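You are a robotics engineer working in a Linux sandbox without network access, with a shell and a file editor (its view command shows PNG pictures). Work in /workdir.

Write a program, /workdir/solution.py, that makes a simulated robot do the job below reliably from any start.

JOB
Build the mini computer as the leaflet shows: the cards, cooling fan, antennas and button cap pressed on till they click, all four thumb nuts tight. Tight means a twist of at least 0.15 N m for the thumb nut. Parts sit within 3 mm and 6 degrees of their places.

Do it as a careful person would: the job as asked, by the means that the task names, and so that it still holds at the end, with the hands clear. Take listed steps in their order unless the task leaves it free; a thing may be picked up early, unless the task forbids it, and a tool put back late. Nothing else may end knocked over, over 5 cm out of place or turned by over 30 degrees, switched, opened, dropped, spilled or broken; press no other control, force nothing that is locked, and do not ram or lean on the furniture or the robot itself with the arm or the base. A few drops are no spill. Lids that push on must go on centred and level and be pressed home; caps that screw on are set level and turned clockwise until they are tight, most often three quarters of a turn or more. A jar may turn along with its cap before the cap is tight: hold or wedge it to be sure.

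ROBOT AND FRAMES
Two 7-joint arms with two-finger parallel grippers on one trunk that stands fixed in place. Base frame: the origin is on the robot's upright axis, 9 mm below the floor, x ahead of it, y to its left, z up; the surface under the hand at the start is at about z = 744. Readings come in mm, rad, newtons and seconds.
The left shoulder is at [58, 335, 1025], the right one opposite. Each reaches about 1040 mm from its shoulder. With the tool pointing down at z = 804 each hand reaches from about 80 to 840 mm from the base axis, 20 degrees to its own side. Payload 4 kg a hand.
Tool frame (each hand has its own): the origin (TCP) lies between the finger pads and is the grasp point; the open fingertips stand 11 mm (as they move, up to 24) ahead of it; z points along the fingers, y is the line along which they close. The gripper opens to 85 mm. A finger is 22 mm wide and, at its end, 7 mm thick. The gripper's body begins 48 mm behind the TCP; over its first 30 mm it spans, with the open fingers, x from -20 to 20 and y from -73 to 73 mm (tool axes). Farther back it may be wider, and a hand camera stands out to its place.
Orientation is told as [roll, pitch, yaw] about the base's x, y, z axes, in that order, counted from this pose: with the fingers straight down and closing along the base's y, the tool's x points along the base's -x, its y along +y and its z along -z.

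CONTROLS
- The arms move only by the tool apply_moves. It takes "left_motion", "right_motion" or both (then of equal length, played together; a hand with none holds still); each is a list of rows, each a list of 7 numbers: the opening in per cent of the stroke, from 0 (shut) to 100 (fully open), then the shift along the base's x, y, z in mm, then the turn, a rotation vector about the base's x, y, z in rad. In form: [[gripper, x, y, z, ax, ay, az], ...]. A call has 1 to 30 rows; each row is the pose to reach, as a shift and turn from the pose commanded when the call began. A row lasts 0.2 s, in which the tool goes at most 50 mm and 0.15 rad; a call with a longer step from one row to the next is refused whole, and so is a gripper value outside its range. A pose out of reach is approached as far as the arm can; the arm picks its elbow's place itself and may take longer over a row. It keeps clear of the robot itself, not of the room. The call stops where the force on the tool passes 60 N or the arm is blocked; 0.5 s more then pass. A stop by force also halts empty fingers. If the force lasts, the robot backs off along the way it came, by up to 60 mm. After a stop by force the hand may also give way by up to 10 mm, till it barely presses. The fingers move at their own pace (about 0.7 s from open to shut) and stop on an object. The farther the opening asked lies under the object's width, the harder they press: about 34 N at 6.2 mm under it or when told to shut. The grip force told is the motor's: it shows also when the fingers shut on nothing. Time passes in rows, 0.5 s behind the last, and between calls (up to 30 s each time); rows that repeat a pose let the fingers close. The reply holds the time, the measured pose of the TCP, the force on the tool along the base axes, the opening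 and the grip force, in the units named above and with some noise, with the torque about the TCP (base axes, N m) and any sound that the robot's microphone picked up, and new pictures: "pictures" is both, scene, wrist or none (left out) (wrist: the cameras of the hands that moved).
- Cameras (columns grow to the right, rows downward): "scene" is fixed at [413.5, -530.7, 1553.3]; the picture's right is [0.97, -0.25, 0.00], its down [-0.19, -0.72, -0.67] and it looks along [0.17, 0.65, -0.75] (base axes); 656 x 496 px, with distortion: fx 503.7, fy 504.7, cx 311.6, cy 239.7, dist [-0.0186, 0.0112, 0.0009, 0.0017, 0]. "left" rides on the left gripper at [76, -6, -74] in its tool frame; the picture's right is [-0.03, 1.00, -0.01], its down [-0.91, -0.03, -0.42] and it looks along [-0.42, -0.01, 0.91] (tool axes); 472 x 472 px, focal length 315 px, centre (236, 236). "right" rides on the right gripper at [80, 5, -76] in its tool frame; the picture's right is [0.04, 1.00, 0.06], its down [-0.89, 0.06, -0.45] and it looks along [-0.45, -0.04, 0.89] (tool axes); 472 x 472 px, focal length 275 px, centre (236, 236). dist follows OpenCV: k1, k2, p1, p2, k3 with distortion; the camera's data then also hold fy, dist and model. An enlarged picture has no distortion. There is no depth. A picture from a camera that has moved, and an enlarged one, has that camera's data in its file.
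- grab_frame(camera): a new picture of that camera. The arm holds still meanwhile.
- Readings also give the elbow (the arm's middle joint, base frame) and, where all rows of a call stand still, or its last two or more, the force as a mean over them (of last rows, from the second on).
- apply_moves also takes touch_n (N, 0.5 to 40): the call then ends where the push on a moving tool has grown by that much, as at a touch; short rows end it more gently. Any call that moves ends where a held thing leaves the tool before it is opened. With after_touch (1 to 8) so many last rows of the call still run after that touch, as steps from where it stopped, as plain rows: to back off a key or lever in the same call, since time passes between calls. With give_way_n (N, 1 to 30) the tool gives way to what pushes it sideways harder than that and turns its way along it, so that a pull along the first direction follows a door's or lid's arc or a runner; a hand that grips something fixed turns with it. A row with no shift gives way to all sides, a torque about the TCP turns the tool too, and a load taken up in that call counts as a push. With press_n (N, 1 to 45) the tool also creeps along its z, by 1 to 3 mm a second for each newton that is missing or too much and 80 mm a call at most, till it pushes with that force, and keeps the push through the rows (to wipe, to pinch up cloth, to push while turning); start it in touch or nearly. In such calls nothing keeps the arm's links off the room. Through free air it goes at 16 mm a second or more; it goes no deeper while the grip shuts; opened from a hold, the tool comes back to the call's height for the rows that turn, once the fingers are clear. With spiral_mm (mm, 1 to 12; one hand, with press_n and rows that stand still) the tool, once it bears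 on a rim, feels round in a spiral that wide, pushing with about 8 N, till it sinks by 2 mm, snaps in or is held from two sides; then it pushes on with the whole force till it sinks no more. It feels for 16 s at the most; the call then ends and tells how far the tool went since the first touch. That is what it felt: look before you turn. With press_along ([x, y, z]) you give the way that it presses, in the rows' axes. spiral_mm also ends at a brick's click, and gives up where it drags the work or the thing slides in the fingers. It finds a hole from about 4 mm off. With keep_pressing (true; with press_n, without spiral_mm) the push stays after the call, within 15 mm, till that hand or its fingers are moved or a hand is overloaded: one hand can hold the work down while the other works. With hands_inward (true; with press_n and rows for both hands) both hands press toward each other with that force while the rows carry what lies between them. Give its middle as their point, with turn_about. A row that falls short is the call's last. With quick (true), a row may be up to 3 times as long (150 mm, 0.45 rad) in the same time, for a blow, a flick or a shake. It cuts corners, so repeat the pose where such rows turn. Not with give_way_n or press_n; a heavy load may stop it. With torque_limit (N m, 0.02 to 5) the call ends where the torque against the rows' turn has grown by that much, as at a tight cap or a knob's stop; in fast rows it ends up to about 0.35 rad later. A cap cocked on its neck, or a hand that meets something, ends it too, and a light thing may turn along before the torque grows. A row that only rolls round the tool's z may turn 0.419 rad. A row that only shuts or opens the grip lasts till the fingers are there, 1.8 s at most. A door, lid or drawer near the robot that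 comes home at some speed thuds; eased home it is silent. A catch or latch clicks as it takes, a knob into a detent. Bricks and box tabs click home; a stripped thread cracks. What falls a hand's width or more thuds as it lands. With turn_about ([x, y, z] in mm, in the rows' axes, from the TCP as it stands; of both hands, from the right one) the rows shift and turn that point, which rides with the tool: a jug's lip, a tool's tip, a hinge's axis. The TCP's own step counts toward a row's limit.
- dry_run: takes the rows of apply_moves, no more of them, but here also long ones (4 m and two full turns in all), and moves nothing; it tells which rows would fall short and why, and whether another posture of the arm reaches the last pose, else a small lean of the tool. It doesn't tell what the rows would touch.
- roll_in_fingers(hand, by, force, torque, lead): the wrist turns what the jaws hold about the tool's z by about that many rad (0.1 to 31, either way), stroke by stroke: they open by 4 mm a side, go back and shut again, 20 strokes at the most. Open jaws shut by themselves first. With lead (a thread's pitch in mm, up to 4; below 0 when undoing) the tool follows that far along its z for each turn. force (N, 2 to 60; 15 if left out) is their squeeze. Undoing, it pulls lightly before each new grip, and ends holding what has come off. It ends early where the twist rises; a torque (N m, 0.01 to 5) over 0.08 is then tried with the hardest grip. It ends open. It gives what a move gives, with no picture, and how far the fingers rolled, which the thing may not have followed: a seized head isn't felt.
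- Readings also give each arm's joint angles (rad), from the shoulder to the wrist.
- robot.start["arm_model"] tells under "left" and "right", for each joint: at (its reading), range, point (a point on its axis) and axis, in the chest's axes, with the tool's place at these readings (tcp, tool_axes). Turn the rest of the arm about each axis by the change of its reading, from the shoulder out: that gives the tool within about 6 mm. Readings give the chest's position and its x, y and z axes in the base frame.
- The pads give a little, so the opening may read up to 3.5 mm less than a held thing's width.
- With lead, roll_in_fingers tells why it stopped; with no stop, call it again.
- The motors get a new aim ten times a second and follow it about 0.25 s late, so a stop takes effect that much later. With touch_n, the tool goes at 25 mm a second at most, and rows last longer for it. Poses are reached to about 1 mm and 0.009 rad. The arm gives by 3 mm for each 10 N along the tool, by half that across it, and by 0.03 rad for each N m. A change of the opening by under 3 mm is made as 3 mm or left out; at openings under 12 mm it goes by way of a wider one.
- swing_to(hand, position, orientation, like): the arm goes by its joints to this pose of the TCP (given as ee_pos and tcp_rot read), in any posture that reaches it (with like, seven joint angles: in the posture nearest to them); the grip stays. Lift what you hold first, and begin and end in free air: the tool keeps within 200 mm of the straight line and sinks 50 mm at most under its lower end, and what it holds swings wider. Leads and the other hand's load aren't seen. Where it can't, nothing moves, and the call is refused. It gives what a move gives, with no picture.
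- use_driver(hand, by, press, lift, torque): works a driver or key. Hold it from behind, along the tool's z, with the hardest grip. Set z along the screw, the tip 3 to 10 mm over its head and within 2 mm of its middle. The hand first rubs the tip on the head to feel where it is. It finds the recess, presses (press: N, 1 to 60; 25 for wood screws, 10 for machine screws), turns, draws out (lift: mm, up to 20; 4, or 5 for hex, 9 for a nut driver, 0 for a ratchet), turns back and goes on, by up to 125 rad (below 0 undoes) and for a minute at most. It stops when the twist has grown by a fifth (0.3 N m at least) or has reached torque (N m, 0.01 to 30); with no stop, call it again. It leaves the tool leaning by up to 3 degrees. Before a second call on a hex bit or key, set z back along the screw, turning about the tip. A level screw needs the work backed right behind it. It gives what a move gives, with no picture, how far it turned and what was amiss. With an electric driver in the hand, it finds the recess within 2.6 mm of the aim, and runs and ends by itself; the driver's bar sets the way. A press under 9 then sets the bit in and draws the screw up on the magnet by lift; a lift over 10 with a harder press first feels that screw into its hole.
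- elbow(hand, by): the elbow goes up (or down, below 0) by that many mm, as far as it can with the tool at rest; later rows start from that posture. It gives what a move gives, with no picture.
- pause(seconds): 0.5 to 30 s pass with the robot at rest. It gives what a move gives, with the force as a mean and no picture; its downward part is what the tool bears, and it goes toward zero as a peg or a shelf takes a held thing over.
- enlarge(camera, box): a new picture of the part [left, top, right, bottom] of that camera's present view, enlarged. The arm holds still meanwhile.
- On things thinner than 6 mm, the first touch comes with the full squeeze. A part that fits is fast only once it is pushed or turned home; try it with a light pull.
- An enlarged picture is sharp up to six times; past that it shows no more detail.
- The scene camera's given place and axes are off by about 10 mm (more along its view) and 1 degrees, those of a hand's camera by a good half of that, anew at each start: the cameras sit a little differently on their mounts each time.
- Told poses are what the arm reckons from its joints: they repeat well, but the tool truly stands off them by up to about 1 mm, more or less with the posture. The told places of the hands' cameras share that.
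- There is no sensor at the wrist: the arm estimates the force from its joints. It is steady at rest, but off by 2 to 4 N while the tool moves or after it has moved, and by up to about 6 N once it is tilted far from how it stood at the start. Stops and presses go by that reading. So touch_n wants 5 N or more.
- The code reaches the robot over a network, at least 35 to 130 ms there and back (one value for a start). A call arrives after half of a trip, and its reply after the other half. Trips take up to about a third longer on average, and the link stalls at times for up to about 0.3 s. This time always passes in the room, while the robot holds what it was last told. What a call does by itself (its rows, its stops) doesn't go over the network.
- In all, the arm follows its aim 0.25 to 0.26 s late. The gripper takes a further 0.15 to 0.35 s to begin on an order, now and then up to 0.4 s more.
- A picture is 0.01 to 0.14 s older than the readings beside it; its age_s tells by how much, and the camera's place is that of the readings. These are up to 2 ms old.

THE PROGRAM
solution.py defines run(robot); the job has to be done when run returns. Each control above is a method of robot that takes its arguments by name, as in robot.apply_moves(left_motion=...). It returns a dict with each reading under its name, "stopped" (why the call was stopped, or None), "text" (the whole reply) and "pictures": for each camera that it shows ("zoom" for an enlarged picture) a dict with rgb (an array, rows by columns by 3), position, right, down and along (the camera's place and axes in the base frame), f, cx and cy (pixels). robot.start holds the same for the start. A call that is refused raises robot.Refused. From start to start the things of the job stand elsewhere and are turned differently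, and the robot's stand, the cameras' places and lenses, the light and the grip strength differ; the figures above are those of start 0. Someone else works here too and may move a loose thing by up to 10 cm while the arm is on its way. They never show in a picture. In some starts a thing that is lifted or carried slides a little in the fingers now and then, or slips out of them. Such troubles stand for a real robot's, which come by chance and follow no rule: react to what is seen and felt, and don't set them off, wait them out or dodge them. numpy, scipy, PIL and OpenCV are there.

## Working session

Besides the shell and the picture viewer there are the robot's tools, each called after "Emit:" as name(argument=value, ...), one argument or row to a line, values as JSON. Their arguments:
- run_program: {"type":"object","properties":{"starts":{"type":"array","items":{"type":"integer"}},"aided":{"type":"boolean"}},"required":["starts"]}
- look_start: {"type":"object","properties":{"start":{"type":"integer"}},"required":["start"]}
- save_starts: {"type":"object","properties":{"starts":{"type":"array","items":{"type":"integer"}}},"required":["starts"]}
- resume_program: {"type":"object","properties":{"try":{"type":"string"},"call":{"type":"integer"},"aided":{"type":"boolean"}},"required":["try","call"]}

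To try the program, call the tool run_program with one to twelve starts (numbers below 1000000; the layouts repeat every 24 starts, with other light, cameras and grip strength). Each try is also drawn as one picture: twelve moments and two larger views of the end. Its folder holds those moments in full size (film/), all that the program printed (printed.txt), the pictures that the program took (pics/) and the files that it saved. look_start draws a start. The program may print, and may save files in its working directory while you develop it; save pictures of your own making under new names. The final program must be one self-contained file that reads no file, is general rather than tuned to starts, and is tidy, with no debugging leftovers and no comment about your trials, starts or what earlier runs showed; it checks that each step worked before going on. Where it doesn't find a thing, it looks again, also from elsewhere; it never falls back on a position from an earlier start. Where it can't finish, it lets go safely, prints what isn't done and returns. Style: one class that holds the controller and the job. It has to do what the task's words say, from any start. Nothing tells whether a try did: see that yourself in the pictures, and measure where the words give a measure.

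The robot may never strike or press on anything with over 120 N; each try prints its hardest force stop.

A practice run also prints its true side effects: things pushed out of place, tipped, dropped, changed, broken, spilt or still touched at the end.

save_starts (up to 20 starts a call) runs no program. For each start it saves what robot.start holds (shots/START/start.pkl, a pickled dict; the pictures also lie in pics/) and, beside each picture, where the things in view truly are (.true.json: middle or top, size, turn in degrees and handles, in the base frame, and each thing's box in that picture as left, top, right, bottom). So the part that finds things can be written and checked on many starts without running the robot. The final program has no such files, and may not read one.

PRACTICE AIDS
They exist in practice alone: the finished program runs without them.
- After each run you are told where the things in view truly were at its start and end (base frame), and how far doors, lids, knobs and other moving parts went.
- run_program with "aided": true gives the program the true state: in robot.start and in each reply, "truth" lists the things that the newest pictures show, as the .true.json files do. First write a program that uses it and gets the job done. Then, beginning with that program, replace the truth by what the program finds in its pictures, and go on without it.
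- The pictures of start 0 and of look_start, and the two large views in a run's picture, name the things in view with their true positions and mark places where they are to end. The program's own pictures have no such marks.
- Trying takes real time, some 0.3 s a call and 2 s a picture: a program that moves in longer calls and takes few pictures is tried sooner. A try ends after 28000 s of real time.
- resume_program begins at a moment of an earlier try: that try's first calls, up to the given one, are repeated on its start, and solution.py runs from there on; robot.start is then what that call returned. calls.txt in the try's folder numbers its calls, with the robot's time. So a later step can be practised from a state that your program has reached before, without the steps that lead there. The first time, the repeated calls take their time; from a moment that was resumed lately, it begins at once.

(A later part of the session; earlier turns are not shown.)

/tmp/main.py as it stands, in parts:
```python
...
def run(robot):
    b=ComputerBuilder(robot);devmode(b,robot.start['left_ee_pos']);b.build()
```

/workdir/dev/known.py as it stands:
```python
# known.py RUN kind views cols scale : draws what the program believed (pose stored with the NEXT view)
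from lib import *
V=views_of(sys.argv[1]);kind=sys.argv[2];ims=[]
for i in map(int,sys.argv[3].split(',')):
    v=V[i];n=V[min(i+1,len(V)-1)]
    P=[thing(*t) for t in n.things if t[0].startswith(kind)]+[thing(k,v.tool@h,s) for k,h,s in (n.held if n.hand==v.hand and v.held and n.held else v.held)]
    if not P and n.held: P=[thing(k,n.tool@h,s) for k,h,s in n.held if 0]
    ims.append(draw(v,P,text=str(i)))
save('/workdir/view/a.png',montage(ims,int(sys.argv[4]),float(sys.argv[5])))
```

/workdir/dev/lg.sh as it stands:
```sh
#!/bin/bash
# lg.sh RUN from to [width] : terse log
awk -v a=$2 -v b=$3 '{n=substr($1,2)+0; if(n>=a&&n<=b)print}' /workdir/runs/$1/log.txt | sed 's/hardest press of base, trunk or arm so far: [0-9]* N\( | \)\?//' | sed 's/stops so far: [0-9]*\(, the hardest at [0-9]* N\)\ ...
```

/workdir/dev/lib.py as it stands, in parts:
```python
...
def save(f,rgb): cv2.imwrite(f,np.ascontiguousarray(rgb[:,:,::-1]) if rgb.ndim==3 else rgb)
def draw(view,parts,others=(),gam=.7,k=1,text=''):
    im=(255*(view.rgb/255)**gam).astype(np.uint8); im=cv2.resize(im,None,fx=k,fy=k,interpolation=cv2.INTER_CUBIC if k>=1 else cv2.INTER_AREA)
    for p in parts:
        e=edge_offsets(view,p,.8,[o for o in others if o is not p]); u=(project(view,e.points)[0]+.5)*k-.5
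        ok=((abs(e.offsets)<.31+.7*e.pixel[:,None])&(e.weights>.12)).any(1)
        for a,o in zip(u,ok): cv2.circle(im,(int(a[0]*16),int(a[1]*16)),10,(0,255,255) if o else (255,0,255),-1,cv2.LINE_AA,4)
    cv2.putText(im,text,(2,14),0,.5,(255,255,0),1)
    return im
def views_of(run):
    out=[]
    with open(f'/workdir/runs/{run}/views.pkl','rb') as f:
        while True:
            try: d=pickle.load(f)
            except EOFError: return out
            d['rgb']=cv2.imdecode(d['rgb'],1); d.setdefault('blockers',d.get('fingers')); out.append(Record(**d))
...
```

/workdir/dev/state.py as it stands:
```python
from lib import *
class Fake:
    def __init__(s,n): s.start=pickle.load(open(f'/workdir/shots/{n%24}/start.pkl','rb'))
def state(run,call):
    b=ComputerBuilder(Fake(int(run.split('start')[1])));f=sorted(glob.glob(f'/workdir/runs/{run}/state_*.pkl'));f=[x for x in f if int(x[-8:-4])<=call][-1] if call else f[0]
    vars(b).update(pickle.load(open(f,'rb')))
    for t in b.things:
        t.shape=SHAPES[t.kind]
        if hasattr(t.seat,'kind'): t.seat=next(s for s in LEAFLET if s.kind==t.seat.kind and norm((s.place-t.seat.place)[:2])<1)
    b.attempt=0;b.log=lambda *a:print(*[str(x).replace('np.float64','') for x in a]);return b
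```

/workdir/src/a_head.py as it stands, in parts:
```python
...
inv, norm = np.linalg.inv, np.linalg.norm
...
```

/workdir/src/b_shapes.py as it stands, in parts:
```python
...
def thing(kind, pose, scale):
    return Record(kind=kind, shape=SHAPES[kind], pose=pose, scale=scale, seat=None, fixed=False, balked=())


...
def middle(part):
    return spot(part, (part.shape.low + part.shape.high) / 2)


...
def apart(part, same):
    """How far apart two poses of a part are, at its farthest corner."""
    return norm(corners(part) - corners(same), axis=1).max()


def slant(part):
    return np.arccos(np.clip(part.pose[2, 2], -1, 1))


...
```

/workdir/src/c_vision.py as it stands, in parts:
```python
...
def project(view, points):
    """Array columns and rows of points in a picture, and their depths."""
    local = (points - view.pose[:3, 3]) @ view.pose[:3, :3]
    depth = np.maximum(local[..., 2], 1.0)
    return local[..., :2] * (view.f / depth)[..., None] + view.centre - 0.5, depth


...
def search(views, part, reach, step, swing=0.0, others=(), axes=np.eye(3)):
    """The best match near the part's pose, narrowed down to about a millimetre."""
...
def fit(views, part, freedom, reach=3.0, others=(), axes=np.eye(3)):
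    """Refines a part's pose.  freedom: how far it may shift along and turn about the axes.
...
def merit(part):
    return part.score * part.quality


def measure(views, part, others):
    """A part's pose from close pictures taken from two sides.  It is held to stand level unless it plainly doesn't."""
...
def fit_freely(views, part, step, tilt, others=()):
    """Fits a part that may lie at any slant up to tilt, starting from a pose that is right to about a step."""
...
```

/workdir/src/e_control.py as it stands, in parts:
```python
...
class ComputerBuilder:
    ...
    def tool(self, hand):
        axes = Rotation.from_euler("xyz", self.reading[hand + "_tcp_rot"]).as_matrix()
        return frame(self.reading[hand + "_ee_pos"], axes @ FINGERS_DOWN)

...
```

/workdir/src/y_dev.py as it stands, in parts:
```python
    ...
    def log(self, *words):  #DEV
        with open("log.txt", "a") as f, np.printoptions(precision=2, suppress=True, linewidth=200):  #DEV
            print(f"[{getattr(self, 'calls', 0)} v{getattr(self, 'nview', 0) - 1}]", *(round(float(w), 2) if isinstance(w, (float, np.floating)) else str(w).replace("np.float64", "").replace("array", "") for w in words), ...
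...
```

```bash
cd /workdir/dev && cat > crop.py <<'E'
# crop.py RUN views x y z : crops round a point
from state import *
V=views_of(sys.argv[1]);p=np.array(eval(sys.argv[3]));ims=[]
for i in eval(sys.argv[2]):
    v=V[i];u=project(v,p)[0].astype(int);im=draw(v,[],k=3,text=str(i));u=np.clip(u*3,160,472*3-160);ims.append(im[u[1]-160:u[1]+160,u[0]-160:u[0]+160])
save('/workdir/view/a.png',np.hstack(ims))
print([t for t in v.truth if norm(t['centre']-p)<60])
E
python3 crop.py 026_start18 160,161,162,170 695,-37,742 | cut -c1-700; cp ../view/a.png ../view/b.png;  python3 known.py 026_start20 memory 103,104,105,106 4 0.7
```

```text
[{'name': 'spacer', 'centre': [715.0, -6.0, 749.0], 'size': [13.0, 13.0, 44.0], 'yaw': 21.0, 'tilt': 0, 'foot_top_z': [727.0, 771.0]}, {'name': 'storage card', 'centre': [695.0, -37.0, 742.0], 'size': [5.0, 57.0, 30.0], 'yaw': -66.0, 'tilt': 180, 'foot_top_z': [727.0, 757.0]}]
```

View /workdir/view/b.png

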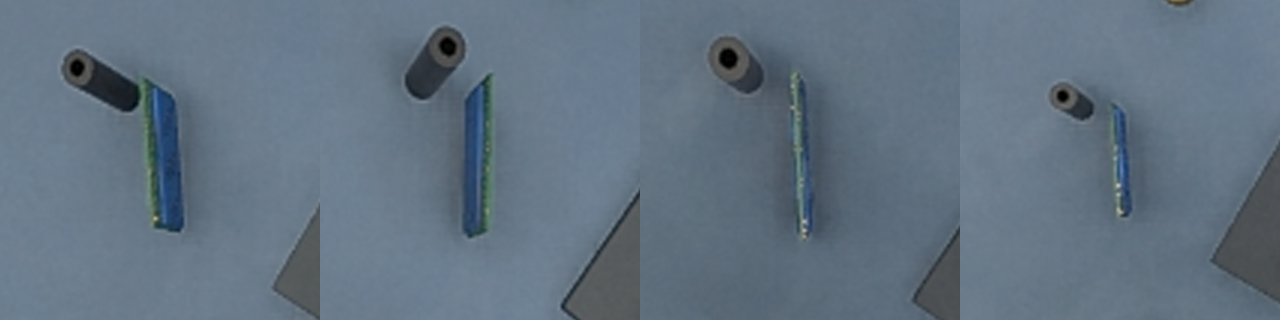

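View /workdir/view/a.png

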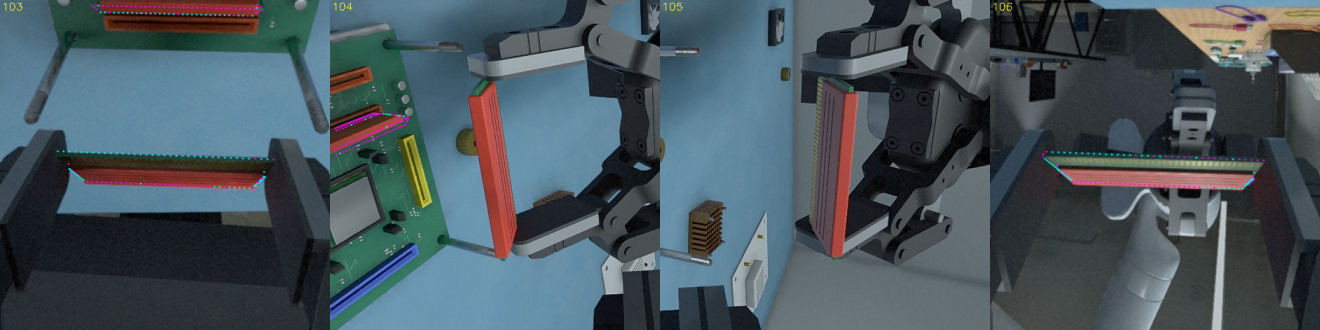

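```bash
cd /workdir/dev && cat > t_shown.py <<'E'
from state import *
from multiprocessing import Pool
def work(run):
    out=[];V=None;ims=[]
    for l in open(f'/workdir/runs/{run}/log.txt'):
        m=re.match(r'\[(\d+) v(\d+)\] shown',l)
        if m:
            V=V or views_of(run);n=int(m[2]);vs=V[n-2:n+1];k,ih,sc=vs[2].held[0];tool=vs[2].tool;part=thing(k,tool@ih,sc)
            ax=tool[:3,[2,0,1]].T;s=f'{run[9:]} v{n} {k[:4]}'
            T=[t for v in vs for t in v.truth or [] if t['name']==k];t=min(T,key=lambda t:norm(middle(part)-t['centre']))
            c=search(vs,part,9,3,.7,axes=ax)
            for r in (measure(vs,c,[]),measure(vs[:2],c,[]),fit_freely(vs[:2],c,4,.25),measure(vs[:2],fit_freely(vs[:2],c,4,.25),[]),measure(vs[:2],search(vs[:2],part,9,3,.7,axes=ax),[])):
                s+=f' | {r.score:.2f} {r.quality:.2f} e{norm(middle(r)-t["centre"]):.1f} {slant(r)*57.3-t["tilt"]:.0f}'
            out.append(s);ims+=[draw(v,[r],k=.7,text=s[:12]) for v in vs[:2]] if merit(r)<.3 else []
    return out,ims
I=[]
for o,ims in Pool(2).imap(work,sorted(os.path.basename(p) for p in glob.glob('/workdir/runs/'+sys.argv[1]))):
    if o: print('\n'.join(o))
    I+=ims
I=I[:12];I+=[0*I[0]]*(-len(I)%4)
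save('/workdir/view/a.png',np.vstack([np.hstack(I[i:i+4]) for i in range(0,len(I),4)]))
E
python3 t_shown.py '026_*'
```

```text
1 v74 memo | 0.59 0.77 e0.8 0 | 0.61 0.62 e0.8 0 | 0.44 0.62 e0.7 0 | 0.58 0.62 e0.7 0 | 0.64 0.62 e0.7 0
10 v47 proc | 0.38 0.54 e1.8 -2 | 0.26 0.61 e1.8 -1 | 0.26 0.62 e1.8 -0 | 0.26 0.61 e1.8 -0 | 0.26 0.57 e4.8 -7
10 v52 proc | 0.42 0.33 e10.6 0 | 0.21 0.27 e17.2 1 | 0.22 0.32 e20.1 2 | 0.22 0.31 e19.7 1 | 0.31 0.55 e5.9 3
10 v55 proc | 0.42 0.34 e13.4 0 | 0.23 0.74 e1.1 3 | 0.22 0.39 e12.7 -3 | 0.30 0.55 e7.6 3 | 0.32 0.63 e4.6 5
10 v62 proc | 0.32 0.43 e3.1 -1 | 0.23 0.71 e3.1 -3 | 0.19 0.65 e3.1 -3 | 0.24 0.69 e3.1 -4 | 0.18 0.56 e6.2 -4
10 v65 proc | 0.31 0.60 e0.8 -1 | 0.24 0.68 e2.9 -2 | 0.21 0.67 e2.9 -3 | 0.21 0.67 e3.0 -3 | 0.17 0.54 e5.9 -4
10 v119 netw | 0.65 0.74 e1.4 0 | 0.64 0.62 e2.7 -3 | 0.51 0.69 e0.6 -0 | 0.57 0.64 e1.6 -0 | 0.64 0.49 e4.1 11
17 v73 memo | 0.62 0.75 e1.1 0 | 0.64 0.79 e0.4 -0 | 0.52 0.79 e0.4 -0 | 0.51 0.79 e0.3 -0 | 0.51 0.38 e5.6 23
18 v151 netw | 0.68 0.87 e0.6 -0 | 0.72 0.88 e0.3 -0 | 0.65 0.88 e0.3 -0 | 0.65 0.89 e0.3 -0 | 0.73 0.89 e0.3 -0
19 v69 memo | 0.57 0.60 e2.4 4 | 0.60 0.62 e1.5 0 | 0.47 0.61 e1.5 0 | 0.48 0.63 e1.5 0 | 0.60 0.62 e1.5 0
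20 v90 memo | 0.53 0.75 e0.5 -0 | 0.49 0.75 e1.2 -0 | 0.47 0.75 e1.2 -0 | 0.50 0.75 e1.2 -0 | 0.59 0.75 e1.2 -0
20 v106 memo | 0.45 0.32 e4.3 13 | 0.38 0.32 e3.7 15 | 0.39 0.41 e3.9 5 | 0.51 0.75 e0.3 0 | 0.44 0.78 e0.3 0
20 v109 memo | 0.45 0.44 e4.6 8 | 0.42 0.42 e4.2 5 | 0.45 0.57 e4.1 -5 | 0.58 0.56 e4.0 -5 | 0.44 0.77 e0.8 0
20 v112 memo | 0.45 0.31 e4.2 14 | 0.36 0.36 e5.7 23 | 0.49 0.79 e0.7 0 | 0.49 0.79 e0.7 0 | 0.42 0.79 e0.7 0
21 v72 netw | 0.62 0.82 e0.8 -0 | 0.64 0.83 e1.1 -0 | 0.58 0.84 e1.1 -0 | 0.64 0.85 e1.1 -0 | 0.68 0.85 e1.1 -0
21 v99 stor | 0.47 0.79 e1.0 -0 | 0.37 0.77 e0.6 -0 | 0.40 0.78 e0.6 -0 | 0.41 0.77 e0.6 -0 | 0.44 0.77 e0.6 -0
22 v49 proc | 0.42 0.75 e0.2 -0 | 0.30 0.81 e1.5 4 | 0.24 0.80 e1.6 -3 | 0.27 0.66 e1.4 4 | 0.40 0.58 e6.6 27
23 v88 stor | 0.52 0.81 e1.0 -0 | 0.41 0.83 e1.0 0 | 0.41 0.82 e1.0 0 | 0.39 0.82 e1.0 0 | 0.41 0.82 e1.0 0
7 v68 memo | 0.62 0.79 e0.2 -1 | 0.59 0.69 e0.5 -1 | 0.45 0.68 e0.5 -1 | 0.49 0.68 e0.5 -1 | 0.64 0.69 e0.5 -1
7 v97 netw | 0.69 0.87 e0.7 -0 | 0.72 0.85 e0.8 -0 | 0.57 0.84 e0.8 -0 | 0.67 0.84 e0.8 -0 | 0.74 0.84 e0.9 -0
9 v82 stor | 0.49 0.59 e1.7 1 | 0.41 0.66 e0.8 0 | 0.34 0.65 e0.8 0 | 0.32 0.65 e0.8 0 | 0.43 0.67 e0.8 0
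```

View /workdir/view/a.png

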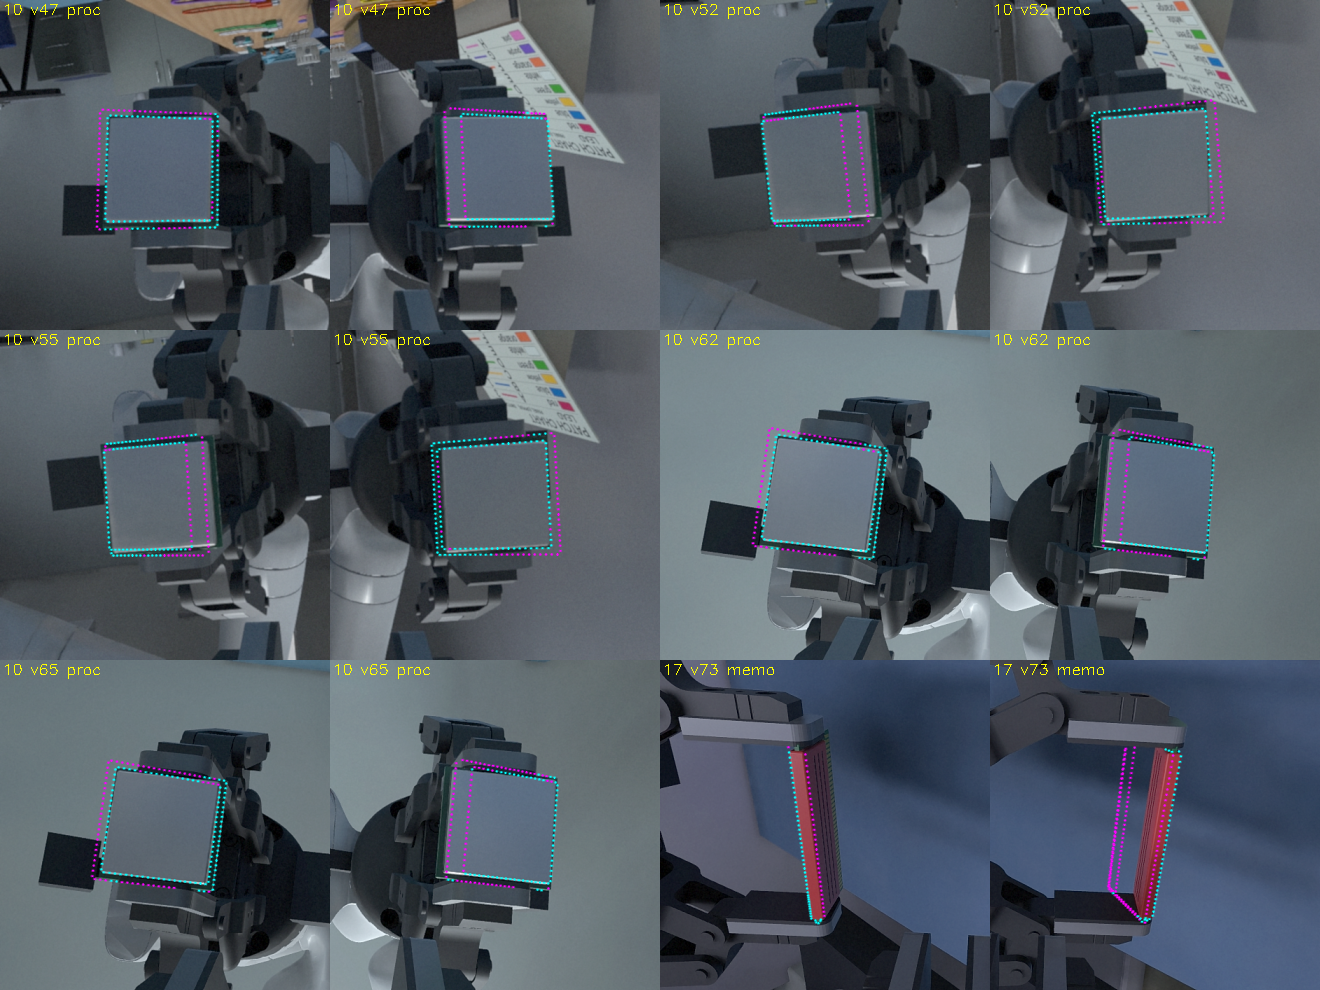

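```bash
cd /workdir/dev && python3 - <<'E'
s=open('t_shown.py').read()
a=s.index('            for r in (');b=s.index('\n',a)
s=s[:a]+'''            F=lambda v,p:fit(v,p,(1.5,1.5,1.5,.04,.04,.04),2.5);part.score=part.quality=1
            for r in (part,F(vs[:2],part),F(vs[:2],c),F(vs[:2],search(vs[:2],part,9,3,.7,axes=ax))):'''+s[b:]
s=s.replace("{r.score:.2f} {r.quality:.2f}","{apart(r,part):.1f} {r.quality:.2f}")
open('t_shown.py','w').write(s)
E
python3 t_shown.py '026_*'; python3 t_shown.py '02[345]_*' 2>&1 | tail -12
```

```text
1 v74 memo | 0.0 1.00 e1.1 0 | 1.0 0.62 e0.8 0 | 1.0 0.62 e0.8 0 | 0.9 0.62 e0.8 0
10 v47 proc | 0.0 1.00 e1.6 -0 | 4.4 0.61 e1.7 -1 | 4.5 0.61 e1.7 -1 | 17.3 0.49 e7.1 -9
10 v52 proc | 0.0 1.00 e1.7 -1 | 3.9 0.72 e1.4 3 | 17.6 0.30 e14.7 0 | 15.5 0.62 e5.5 5
10 v55 proc | 0.0 1.00 e2.0 -2 | 4.3 0.74 e1.0 2 | 13.5 0.33 e11.6 0 | 16.9 0.61 e5.8 4
10 v62 proc | 0.0 1.00 e0.7 2 | 4.7 0.71 e3.0 -3 | 4.6 0.71 e3.1 -2 | 16.6 0.53 e7.7 -4
10 v65 proc | 0.0 1.00 e0.9 2 | 4.9 0.71 e2.8 -2 | 4.8 0.71 e2.9 -2 | 16.2 0.53 e7.1 -4
10 v119 netw | 0.0 1.00 e1.3 -1 | 1.1 0.58 e0.6 -0 | 3.6 0.62 e2.5 -3 | 7.0 0.50 e4.1 11
17 v73 memo | 0.0 1.00 e1.7 1 | 1.7 0.79 e0.4 -0 | 1.7 0.78 e0.4 -0 | 12.4 0.38 e5.6 23
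18 v151 netw | 0.0 1.00 e1.0 -2 | 1.2 0.87 e0.3 -0 | 1.2 0.88 e0.3 -0 | 1.3 0.88 e0.3 -0
19 v69 memo | 0.0 1.00 e0.3 1 | 1.6 0.61 e1.5 0 | 1.5 0.67 e1.5 1 | 1.5 0.67 e1.5 1
20 v90 memo | 0.0 1.00 e0.4 0 | 1.2 0.75 e1.2 -0 | 1.2 0.75 e1.2 -0 | 1.2 0.75 e1.2 -0
20 v106 memo | 0.0 1.00 e0.8 2 | 1.7 0.76 e0.3 0 | 5.9 0.39 e3.9 8 | 1.7 0.77 e0.3 0
20 v109 memo | 0.0 1.00 e0.7 2 | 1.9 0.77 e0.8 0 | 5.8 0.41 e4.0 8 | 1.9 0.77 e0.8 0
20 v112 memo | 0.0 1.00 e0.7 2 | 1.4 0.79 e0.7 1 | 12.0 0.38 e5.4 23 | 1.4 0.79 e0.7 0
21 v72 netw | 0.0 1.00 e1.5 0 | 1.4 0.84 e1.1 -0 | 1.4 0.83 e1.1 -0 | 1.4 0.85 e1.1 -0
21 v99 stor | 0.0 1.00 e1.4 2 | 1.6 0.77 e0.6 -0 | 1.6 0.77 e0.6 -0 | 1.6 0.76 e0.6 -0
22 v49 proc | 0.0 1.00 e0.5 -2 | 3.4 0.84 e1.4 3 | 3.1 0.82 e1.5 -3 | 12.9 0.33 e6.0 25
23 v88 stor | 0.0 1.00 e1.0 1 | 1.7 0.83 e1.0 0 | 1.7 0.83 e1.0 0 | 1.6 0.83 e1.0 0
7 v68 memo | 0.0 1.00 e0.6 -0 | 0.8 0.68 e0.5 -1 | 0.7 0.70 e0.5 -1 | 0.8 0.69 e0.5 -1
7 v97 netw | 0.0 1.00 e1.5 0 | 1.1 0.84 e0.8 -0 | 1.1 0.85 e0.8 -0 | 1.1 0.83 e0.9 -0
9 v82 stor | 0.0 1.00 e1.6 -0 | 4.2 0.55 e4.1 -1 | 2.8 0.66 e0.8 0 | 6.0 0.50 e4.3 5
FileNotFoundError: [Errno 2] No such file or directory: '/workdir/runs/024_start5/log.txt'
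"""

The above exception was the direct cause of the following exception:

Traceback (most recent call last):
  File "/workdir/dev/t_shown.py", line 18, in <module>
    for o,ims in Pool(2).imap(work,sorted(os.path.basename(p) for p in glob.glob('/workdir/runs/'+sys.argv[1]))):
                 ~~~~~~~~~~~~^^^^^^^^^^^^^^^^^^^^^^^^^^^^^^^^^^^^^^^^^^^^^^^^^^^^^^^^^^^^^^^^^^^^^^^^^^^^^^^^^^^
FileNotFoundError: [Errno 2] No such file or directory: '/workdir/runs/024_start5/log.txt'
```

```bash
cd /workdir && dev/lg.sh 026_start1 117 240 150| grep -v "work main\|touch\|press\|tight\|again\|hold"; echo; dev/lg.sh 026_start7 246 300 150 | grep -v "work main\|touch\|press\|tight\|again\|hold"; echo; dev/lg.sh 026_start16 101 160 150 | grep -v "work main\|touch\|press\|tight\|again\|hold"
```

```text
[117 v43] DROP memory stick [ 654.  -282.6  889.9]
[118 v43] apply_moves heard: thud
[119 v43] TROUBLE dropped
[126 v46] memory stick [([659, -267, 733], 85, 0.53, 0.89), ([567, -223, 744], 9, 0.46, 0.78), ([580, -201, 743], 2, 0.47, 0.74), ([578, -222, 745], 4
[133 v49] memory stick [([659, -267, 732], 90, 0.67, 0.93), ([659, -267, 732], 90, 0.67, 0.93), ([659, -267, 732], 90, 0.67, 0.93), ([659, -267, 732],
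[133 v49] plan right 2 0.1 [ 704.68 -366.21  737.26] -3.09 [0. 0. 0.] 4.52
[137 v51] look memory stick [-0.91 -0.52 -0.46] 0.0 0.55 0.75 0.06 0.76 0.75
[142 v51] gripped 4.8 4.52 48.5 [0.59 0.22 0.9 ]
[151 v54] apply_moves heard: snap
[154 v54] ===== memory stick
[154 v54] grasps 44
[154 v54] plan right 0 3.42 [ 662.11 -281.03  731.78] 1.81 [ 0. -0.  0.] 63.98
[158 v56] look memory stick [-0.03  0.1   0.15] 90.33 0.66 0.97 90.33 0.97 0.31
[163 v56] apply_moves stopped in row 2 (right hand): the held thing left the tool; the commanded pose is now the measured one
[163 v56] gripped 4.0 63.98 48.0 [ 6.13  1.3  15.63]
[164 v56] TROUBLE the fingers missed the memory stick
[165 v56] grasps 44
[165 v56] plan right 0 5.45 [ 662.14 -280.92  732.13] 1.81 [-0.  0.  0.] 63.98
[169 v58] look memory stick [-15.38  -4.81   2.75] 92.56 0.46 0.72 92.56 0.72 0.2
[173 v58] gripped 10.3 63.98 51.2 [4.73 0.58 9.72]
[174 v58] TROUBLE the fingers missed the memory stick
[175 v58] grasps 50
[175 v58] plan right 0 7.27 [ 646.93 -285.68  735.46] 1.82 [-0.01  0.06  0.  ] 63.98
[179 v60] look memory stick [-17.31  -5.13  -1.02] 92.32 0.45 0.71 92.32 0.71 0.2
[183 v60] gripped 12.1 63.98 51.5 [ 6.    0.76 11.11]
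[184 v60] TROUBLE the fingers missed the memory stick
[185 v60] grasps 45
[185 v60] plan right 0 9.24 [ 629.33 -290.88  734.37] -1.34 [-0.01  0.03  0.  ] 63.98
[190 v62] look memory stick [-16.28  -5.44  -5.7 ] 94.18 0.52 0.67 94.18 0.67 0.35
[193 v62] TROUBLE the fingers met something beside the memory stick
[194 v62] grasps 0
[194 v62] rake right [ 609.64 -282.05  729.5 ] [-70.82 -16.39  -0.32] -3.05 [ 0.03 -0.3   0.  ]
[197 v62] fingertips [-0.34  0.73  4.56] [-0.5, 0.4, 1]
[200 v62] TROUBLE neither hand can take the memory stick
[208 v65] memory stick [([554, -294, 733], 84, 0.54, 0.87), ([578, -213, 750], 83, 0.33, 0.49), ([552, -286, 732], 80, 0.34, 0.47), ([530, -156, 755],
[215 v68] memory stick [([554, -294, 732], 89, 0.67, 0.89), ([554, -294, 732], 89, 0.67, 0.89), ([554, -294, 732], 89, 0.67, 0.89), ([554, -294, 732],
[215 v68] grasps 72
[215 v68] plan right 0 3.18 [ 557.4  -308.47  731.62] 1.8 [ 0. -0.  0.] 63.98
[219 v70] look memory stick [ 0.15  0.36 -0.6 ] 89.91 0.67 0.94 89.91 0.94 0.34
[224 v70] gripped 64.0 63.98 51.5 [ 0.43 -0.19  1.35]
[226 v71] hand over [500.    80.   799.73] [18.513422531173195, 39.85090933487952]
[235 v74] shown [ 0.08 -0.84 -0.48] [-0.09  0.21  0.09] 0.58 0.77
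[239 v76] look memory stick [ 0.5  -0.53 -1.25] 47.02 0.49 0.62 47.02 0.62 0.08

[246 v76] DROP network card [422.9 209.3 880.7]
[249 v77] TROUBLE the network card has slipped out
[258 v80] network card [([461, 223, 774], 87, 0.55, 0.88), ([461, 223, 774], 87, 0.55, 0.87), ([423, 207, 761], 4, 0.44, 0.81), ([469, 221, 774], 89, 
[265 v83] network card [([461, 223, 773], 89, 0.7, 0.83), ([461, 223, 773], 89, 0.7, 0.83), ([461, 223, 773], 89, 0.7, 0.83), ([461, 223, 773], 89, 0.
[265 v83] grasps 86
[265 v83] plan left 0 3.25 [446.76 227.79 772.96] 2.83 [-0.13  0.04  0.  ] 42.19
[269 v85] look network card [ 0.17 -0.    1.17] 87.87 0.66 0.86 87.87 0.86 0.43
[274 v85] apply_moves stopped in row 2 (left hand): the held thing left the tool; the commanded pose is now the measured one
[274 v85] gripped 0.0 42.19 23.8 [2.08 2.9  4.23]
[275 v85] TROUBLE the fingers missed the network card
[276 v85] grasps 86
[276 v85] plan left 0 5.16 [446.93 227.75 773.87] 2.83 [-0.13  0.04  0.  ] 42.19
[280 v87] look network card [ 5.15  9.65 -2.81] 92.1 0.68 0.87 92.1 0.87 0.46
[283 v87] TROUBLE the fingers met something beside the network card
[284 v87] grasps 30
[284 v87] plan left 0 3.74 [452.15 237.62 772.17] -1.89 [ 0.01  0.03 -0.  ] 28.77
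[288 v89] look network card [ 0.02  0.06 -0.42] 89.06 0.7 0.87 89.06 0.87 0.46
[293 v89] gripped 29.6 28.77 33.7 [-0.21  0.22  0.07]
[295 v90] aside [ 392.95 -132.52  746.01] [-0.87 -0.5   0.  ] 2.09 [-0. -0.  0.]

[101 v35] DROP processor [452.4  18.9 857.1]
[104 v36] TROUBLE the processor has slipped out
[114 v39] processor [([453, 17, 760], 1, 0.46, 0.61), ([548, 24, 753], 180, 0.32, 0.74), ([380, -1, 754], 177, 0.31, 0.75), ([549, 25, 757], 13, 0.25,
[121 v42] processor [([453, 17, 760], 1, 0.61, 0.93), ([453, 17, 760], 1, 0.61, 0.93), ([453, 17, 760], 1, 0.61, 0.92), ([453, 17, 760], 1, 0.61, 0.91
[121 v42] plan left 2 0.28 [453.23  17.11 757.59] 2.63 [ 0.01  0.01 -0.  ] 35.13
[125 v44] look processor [-0.07  0.01  0.12] 0.0 0.65 0.85 1.13 0.86 0.85
[130 v44] gripped 42.5 35.13 31.3 [0.2  0.22 0.13]
[131 v44] TROUBLE the fingers missed the processor
[132 v44] plan right 2 0.29 [453.2   17.08 757.71] -2.08 [ 0.13 -0.07  0.  ] 35.13
[137 v46] look processor [ 0.31 -0.4   0.37] 0.0 0.55 0.75 0.59 0.77 0.75
[142 v46] gripped 42.5 35.13 30.4 [0.32 0.04 0.28]
[143 v46] TROUBLE the fingers missed the processor
[144 v46] plan left 2 2.22 [453.51  16.68 758.08] 2.63 [0. 0. 0.] 35.13
[149 v48] look processor [-0.13  1.14 -0.31] 0.0 0.66 0.81 1.31 0.75 0.81
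[154 v48] gripped 32.0 35.13 31.4 [ 0.83 -1.31  3.57]
```

```bash
cd /workdir && cat src/a_head.py | sed -n 1,75p; sed -n '/^def thing/,$p' src/b_shapes.py
```

```text
"""Builds the mini computer of the leaflet with two arms.

Each part has a small solid model.  The hand cameras are calibrated on the base
plate, the parts are found by fitting their models' outlines to the pictures, and
every part is measured again in the fingers, over its seat, before it goes in.
Lengths are in mm, angles in rad; poses are 4 x 4 matrices in the base frame.
"""
from itertools import islice, product
from types import SimpleNamespace as Record

import cv2
import numpy as np
from scipy.spatial.distance import cdist
from scipy.spatial.transform import Rotation

# ---------------------------------------------------------------- geometry

X, Y, Z = np.eye(3)
PI = np.pi
FINGERS_DOWN = np.diag([-1.0, 1.0, -1.0])
SIGNS = [(1, 1), (-1, 1), (-1, -1), (1, -1)]
inv, norm = np.linalg.inv, np.linalg.norm


def turn(vector):
    return Rotation.from_rotvec(vector).as_matrix()


def turn_of(matrix):
    return Rotation.from_matrix(matrix[:3, :3]).as_rotvec()


def turn_between(a, b):
    """The shortest rotation vector that takes one direction to another."""
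    axis = np.cross(a, b)
    return unit(axis if norm(axis) > 1e-9 else np.cross(a, Y)) * np.arctan2(norm(axis), a @ b)


def frame(position=(0, 0, 0), axes=np.eye(3)):
    pose = np.eye(4)
    pose[:3, :3], pose[:3, 3] = axes, position
    return pose


def at(pose, points):
    return np.asarray(points) @ pose[:3, :3].T + pose[:3, 3]


def moved(pose, shift=(0, 0, 0), twist=(0, 0, 0), about=None):
    """The pose turned about a point (its own origin if none is given), then shifted."""
    about = pose[:3, 3] if about is None else about
    axes = turn(twist)
    return frame(about - axes @ about + shift, axes) @ pose


def unit(vectors):
    return vectors / (norm(vectors, axis=-1, keepdims=True) + 1e-12)


def dot(a, b):
    return (a * b).sum(-1)


def wrap(angle, period=2 * PI):
    return (angle + period / 2) % period - period / 2


def heading(vector):
    return np.arctan2(vector[1], vector[0])


def steps(half, step):
    count = int(half / step + 1e-6)
    return step * np.arange(-count, count + 1)

def thing(kind, pose, scale):
    return Record(kind=kind, shape=SHAPES[kind], pose=pose, scale=scale, seat=None, fixed=False, balked=())


def posed(part, pose, **more):
    return Record(**{**vars(part), "pose": pose, **more})


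def spot(part, point):
    """Where a point of a part's model is in the base frame."""
    return at(part.pose, np.asarray(point, float) * part.scale)


def middle(part):
    return spot(part, (part.shape.low + part.shape.high) / 2)


def radius(part):
    return part.scale * norm(part.shape.high - part.shape.low) / 2


def corners(part):
    return spot(part, list(product(*zip(part.shape.low, part.shape.high))))


def top(part):
    return corners(part)[:, 2].max()


def tiles(area, size):
    """The middles of squares of about that size that cover an area."""
    return spot(area, list(product(*(spread(half, size) for half in area.shape.high[:2]), [0])))


def crown(shape):
    """The height of a model on its upright axis."""
    return (shape.centres + shape.halves)[(abs(shape.centres) < shape.halves)[:, :2].all(1), 2].max()


def apart(part, same):
    """How far apart two poses of a part are, at its farthest corner."""
    return norm(corners(part) - corners(same), axis=1).max()


def slant(part):
    return np.arccos(np.clip(part.pose[2, 2], -1, 1))


def righted(part):
    """The part's pose, told with its upper end as its top if both ends look alike."""
    flipped = part.kind in ENDS_ALIKE and slant(part) > PI / 2
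    return moved(part.pose, twist=flipped * PI * part.pose[:3, 0], about=middle(part))


def is_width(opening, width):
    """Whether fingers that have shut to this opening can be holding a thing of that width."""
    return max(width - 4, width / 2.5) < opening < width + 3.5


def tip_ahead(opening):
    """How far the fingertips stand ahead of the TCP."""
    return 24.4 - 0.00236 * (opening - 10) ** 2


def fingers(tool, opening):
    """The two fingers as a thing that hides what is behind it."""
    tip, side = tip_ahead(opening), opening / 2
    pieces = [piece for sign in (1, -1) for piece in (
        block(None, 0, sign * (side + 4), 23.5, 8.6, tip - 38, tip + .7),
        block(None, 0, sign * (side + 11), 17, 8, tip - 42, tip - 5),
        block(None, 0, sign * (side + 16), 32, 39, tip - 58, tip - 37),
        block(None, 0, sign * 40, 42, 80, -100, tip - 50))]
    shape = Record(low=np.array([-21, -80, -100]), high=np.array([21, 80, 25]), **solids_of(pieces))
    return Record(kind="fingers", shape=shape, pose=tool, scale=1.0)
```

```bash
cd /workdir && wc -l src/*.py && cat src/a_head.py | head -80 && cat dev/sub.py
```

```text
    75 src/a_head.py
   224 src/b_shapes.py
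   297 src/c_vision.py
   229 src/d_arm.py
   265 src/e_control.py
   225 src/f_survey.py
   246 src/g_handle.py
   353 src/h_job.py
    27 src/y_dev.py
     4 src/z_run.py
  1945 total
"""Builds the mini computer of the leaflet with two arms.

Each part has a small solid model.  The hand cameras are calibrated on the base
plate, the parts are found by fitting their models' outlines to the pictures, and
every part is measured again in the fingers, over its seat, before it goes in.
Lengths are in mm, angles in rad; poses are 4 x 4 matrices in the base frame.
"""
from itertools import islice, product
from types import SimpleNamespace as Record

import cv2
import numpy as np
from scipy.spatial.distance import cdist
from scipy.spatial.transform import Rotation

# ---------------------------------------------------------------- geometry

X, Y, Z = np.eye(3)
PI = np.pi
FINGERS_DOWN = np.diag([-1.0, 1.0, -1.0])
SIGNS = [(1, 1), (-1, 1), (-1, -1), (1, -1)]
inv, norm = np.linalg.inv, np.linalg.norm


def turn(vector):
    return Rotation.from_rotvec(vector).as_matrix()


def turn_of(matrix):
    return Rotation.from_matrix(matrix[:3, :3]).as_rotvec()


def turn_between(a, b):
    """The shortest rotation vector that takes one direction to another."""
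    axis = np.cross(a, b)
    return unit(axis if norm(axis) > 1e-9 else np.cross(a, Y)) * np.arctan2(norm(axis), a @ b)


def frame(position=(0, 0, 0), axes=np.eye(3)):
    pose = np.eye(4)
    pose[:3, :3], pose[:3, 3] = axes, position
    return pose


def at(pose, points):
    return np.asarray(points) @ pose[:3, :3].T + pose[:3, 3]


def moved(pose, shift=(0, 0, 0), twist=(0, 0, 0), about=None):
    """The pose turned about a point (its own origin if none is given), then shifted."""
    about = pose[:3, 3] if about is None else about
    axes = turn(twist)
    return frame(about - axes @ about + shift, axes) @ pose


def unit(vectors):
    return vectors / (norm(vectors, axis=-1, keepdims=True) + 1e-12)


def dot(a, b):
    return (a * b).sum(-1)


def wrap(angle, period=2 * PI):
    return (angle + period / 2) % period - period / 2


def heading(vector):
    return np.arctan2(vector[1], vector[0])


def steps(half, step):
    count = int(half / step + 1e-6)
    return step * np.arange(-count, count + 1)

def _p(f): return '/workdir/src/'+f+('' if f.endswith('.py') else '.py')
def sub(f,a,b,n=1):
    f=_p(f); s=open(f).read(); assert a in s,(f,a); open(f,'w').write(s.replace(a,b,n))
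def swap(f,start,end,new):
    f=_p(f); s=open(f).read(); a=s.index(start); b=s.index(end,a+1) if end else len(s); open(f,'w').write(s[:a]+new+s[b:])
```

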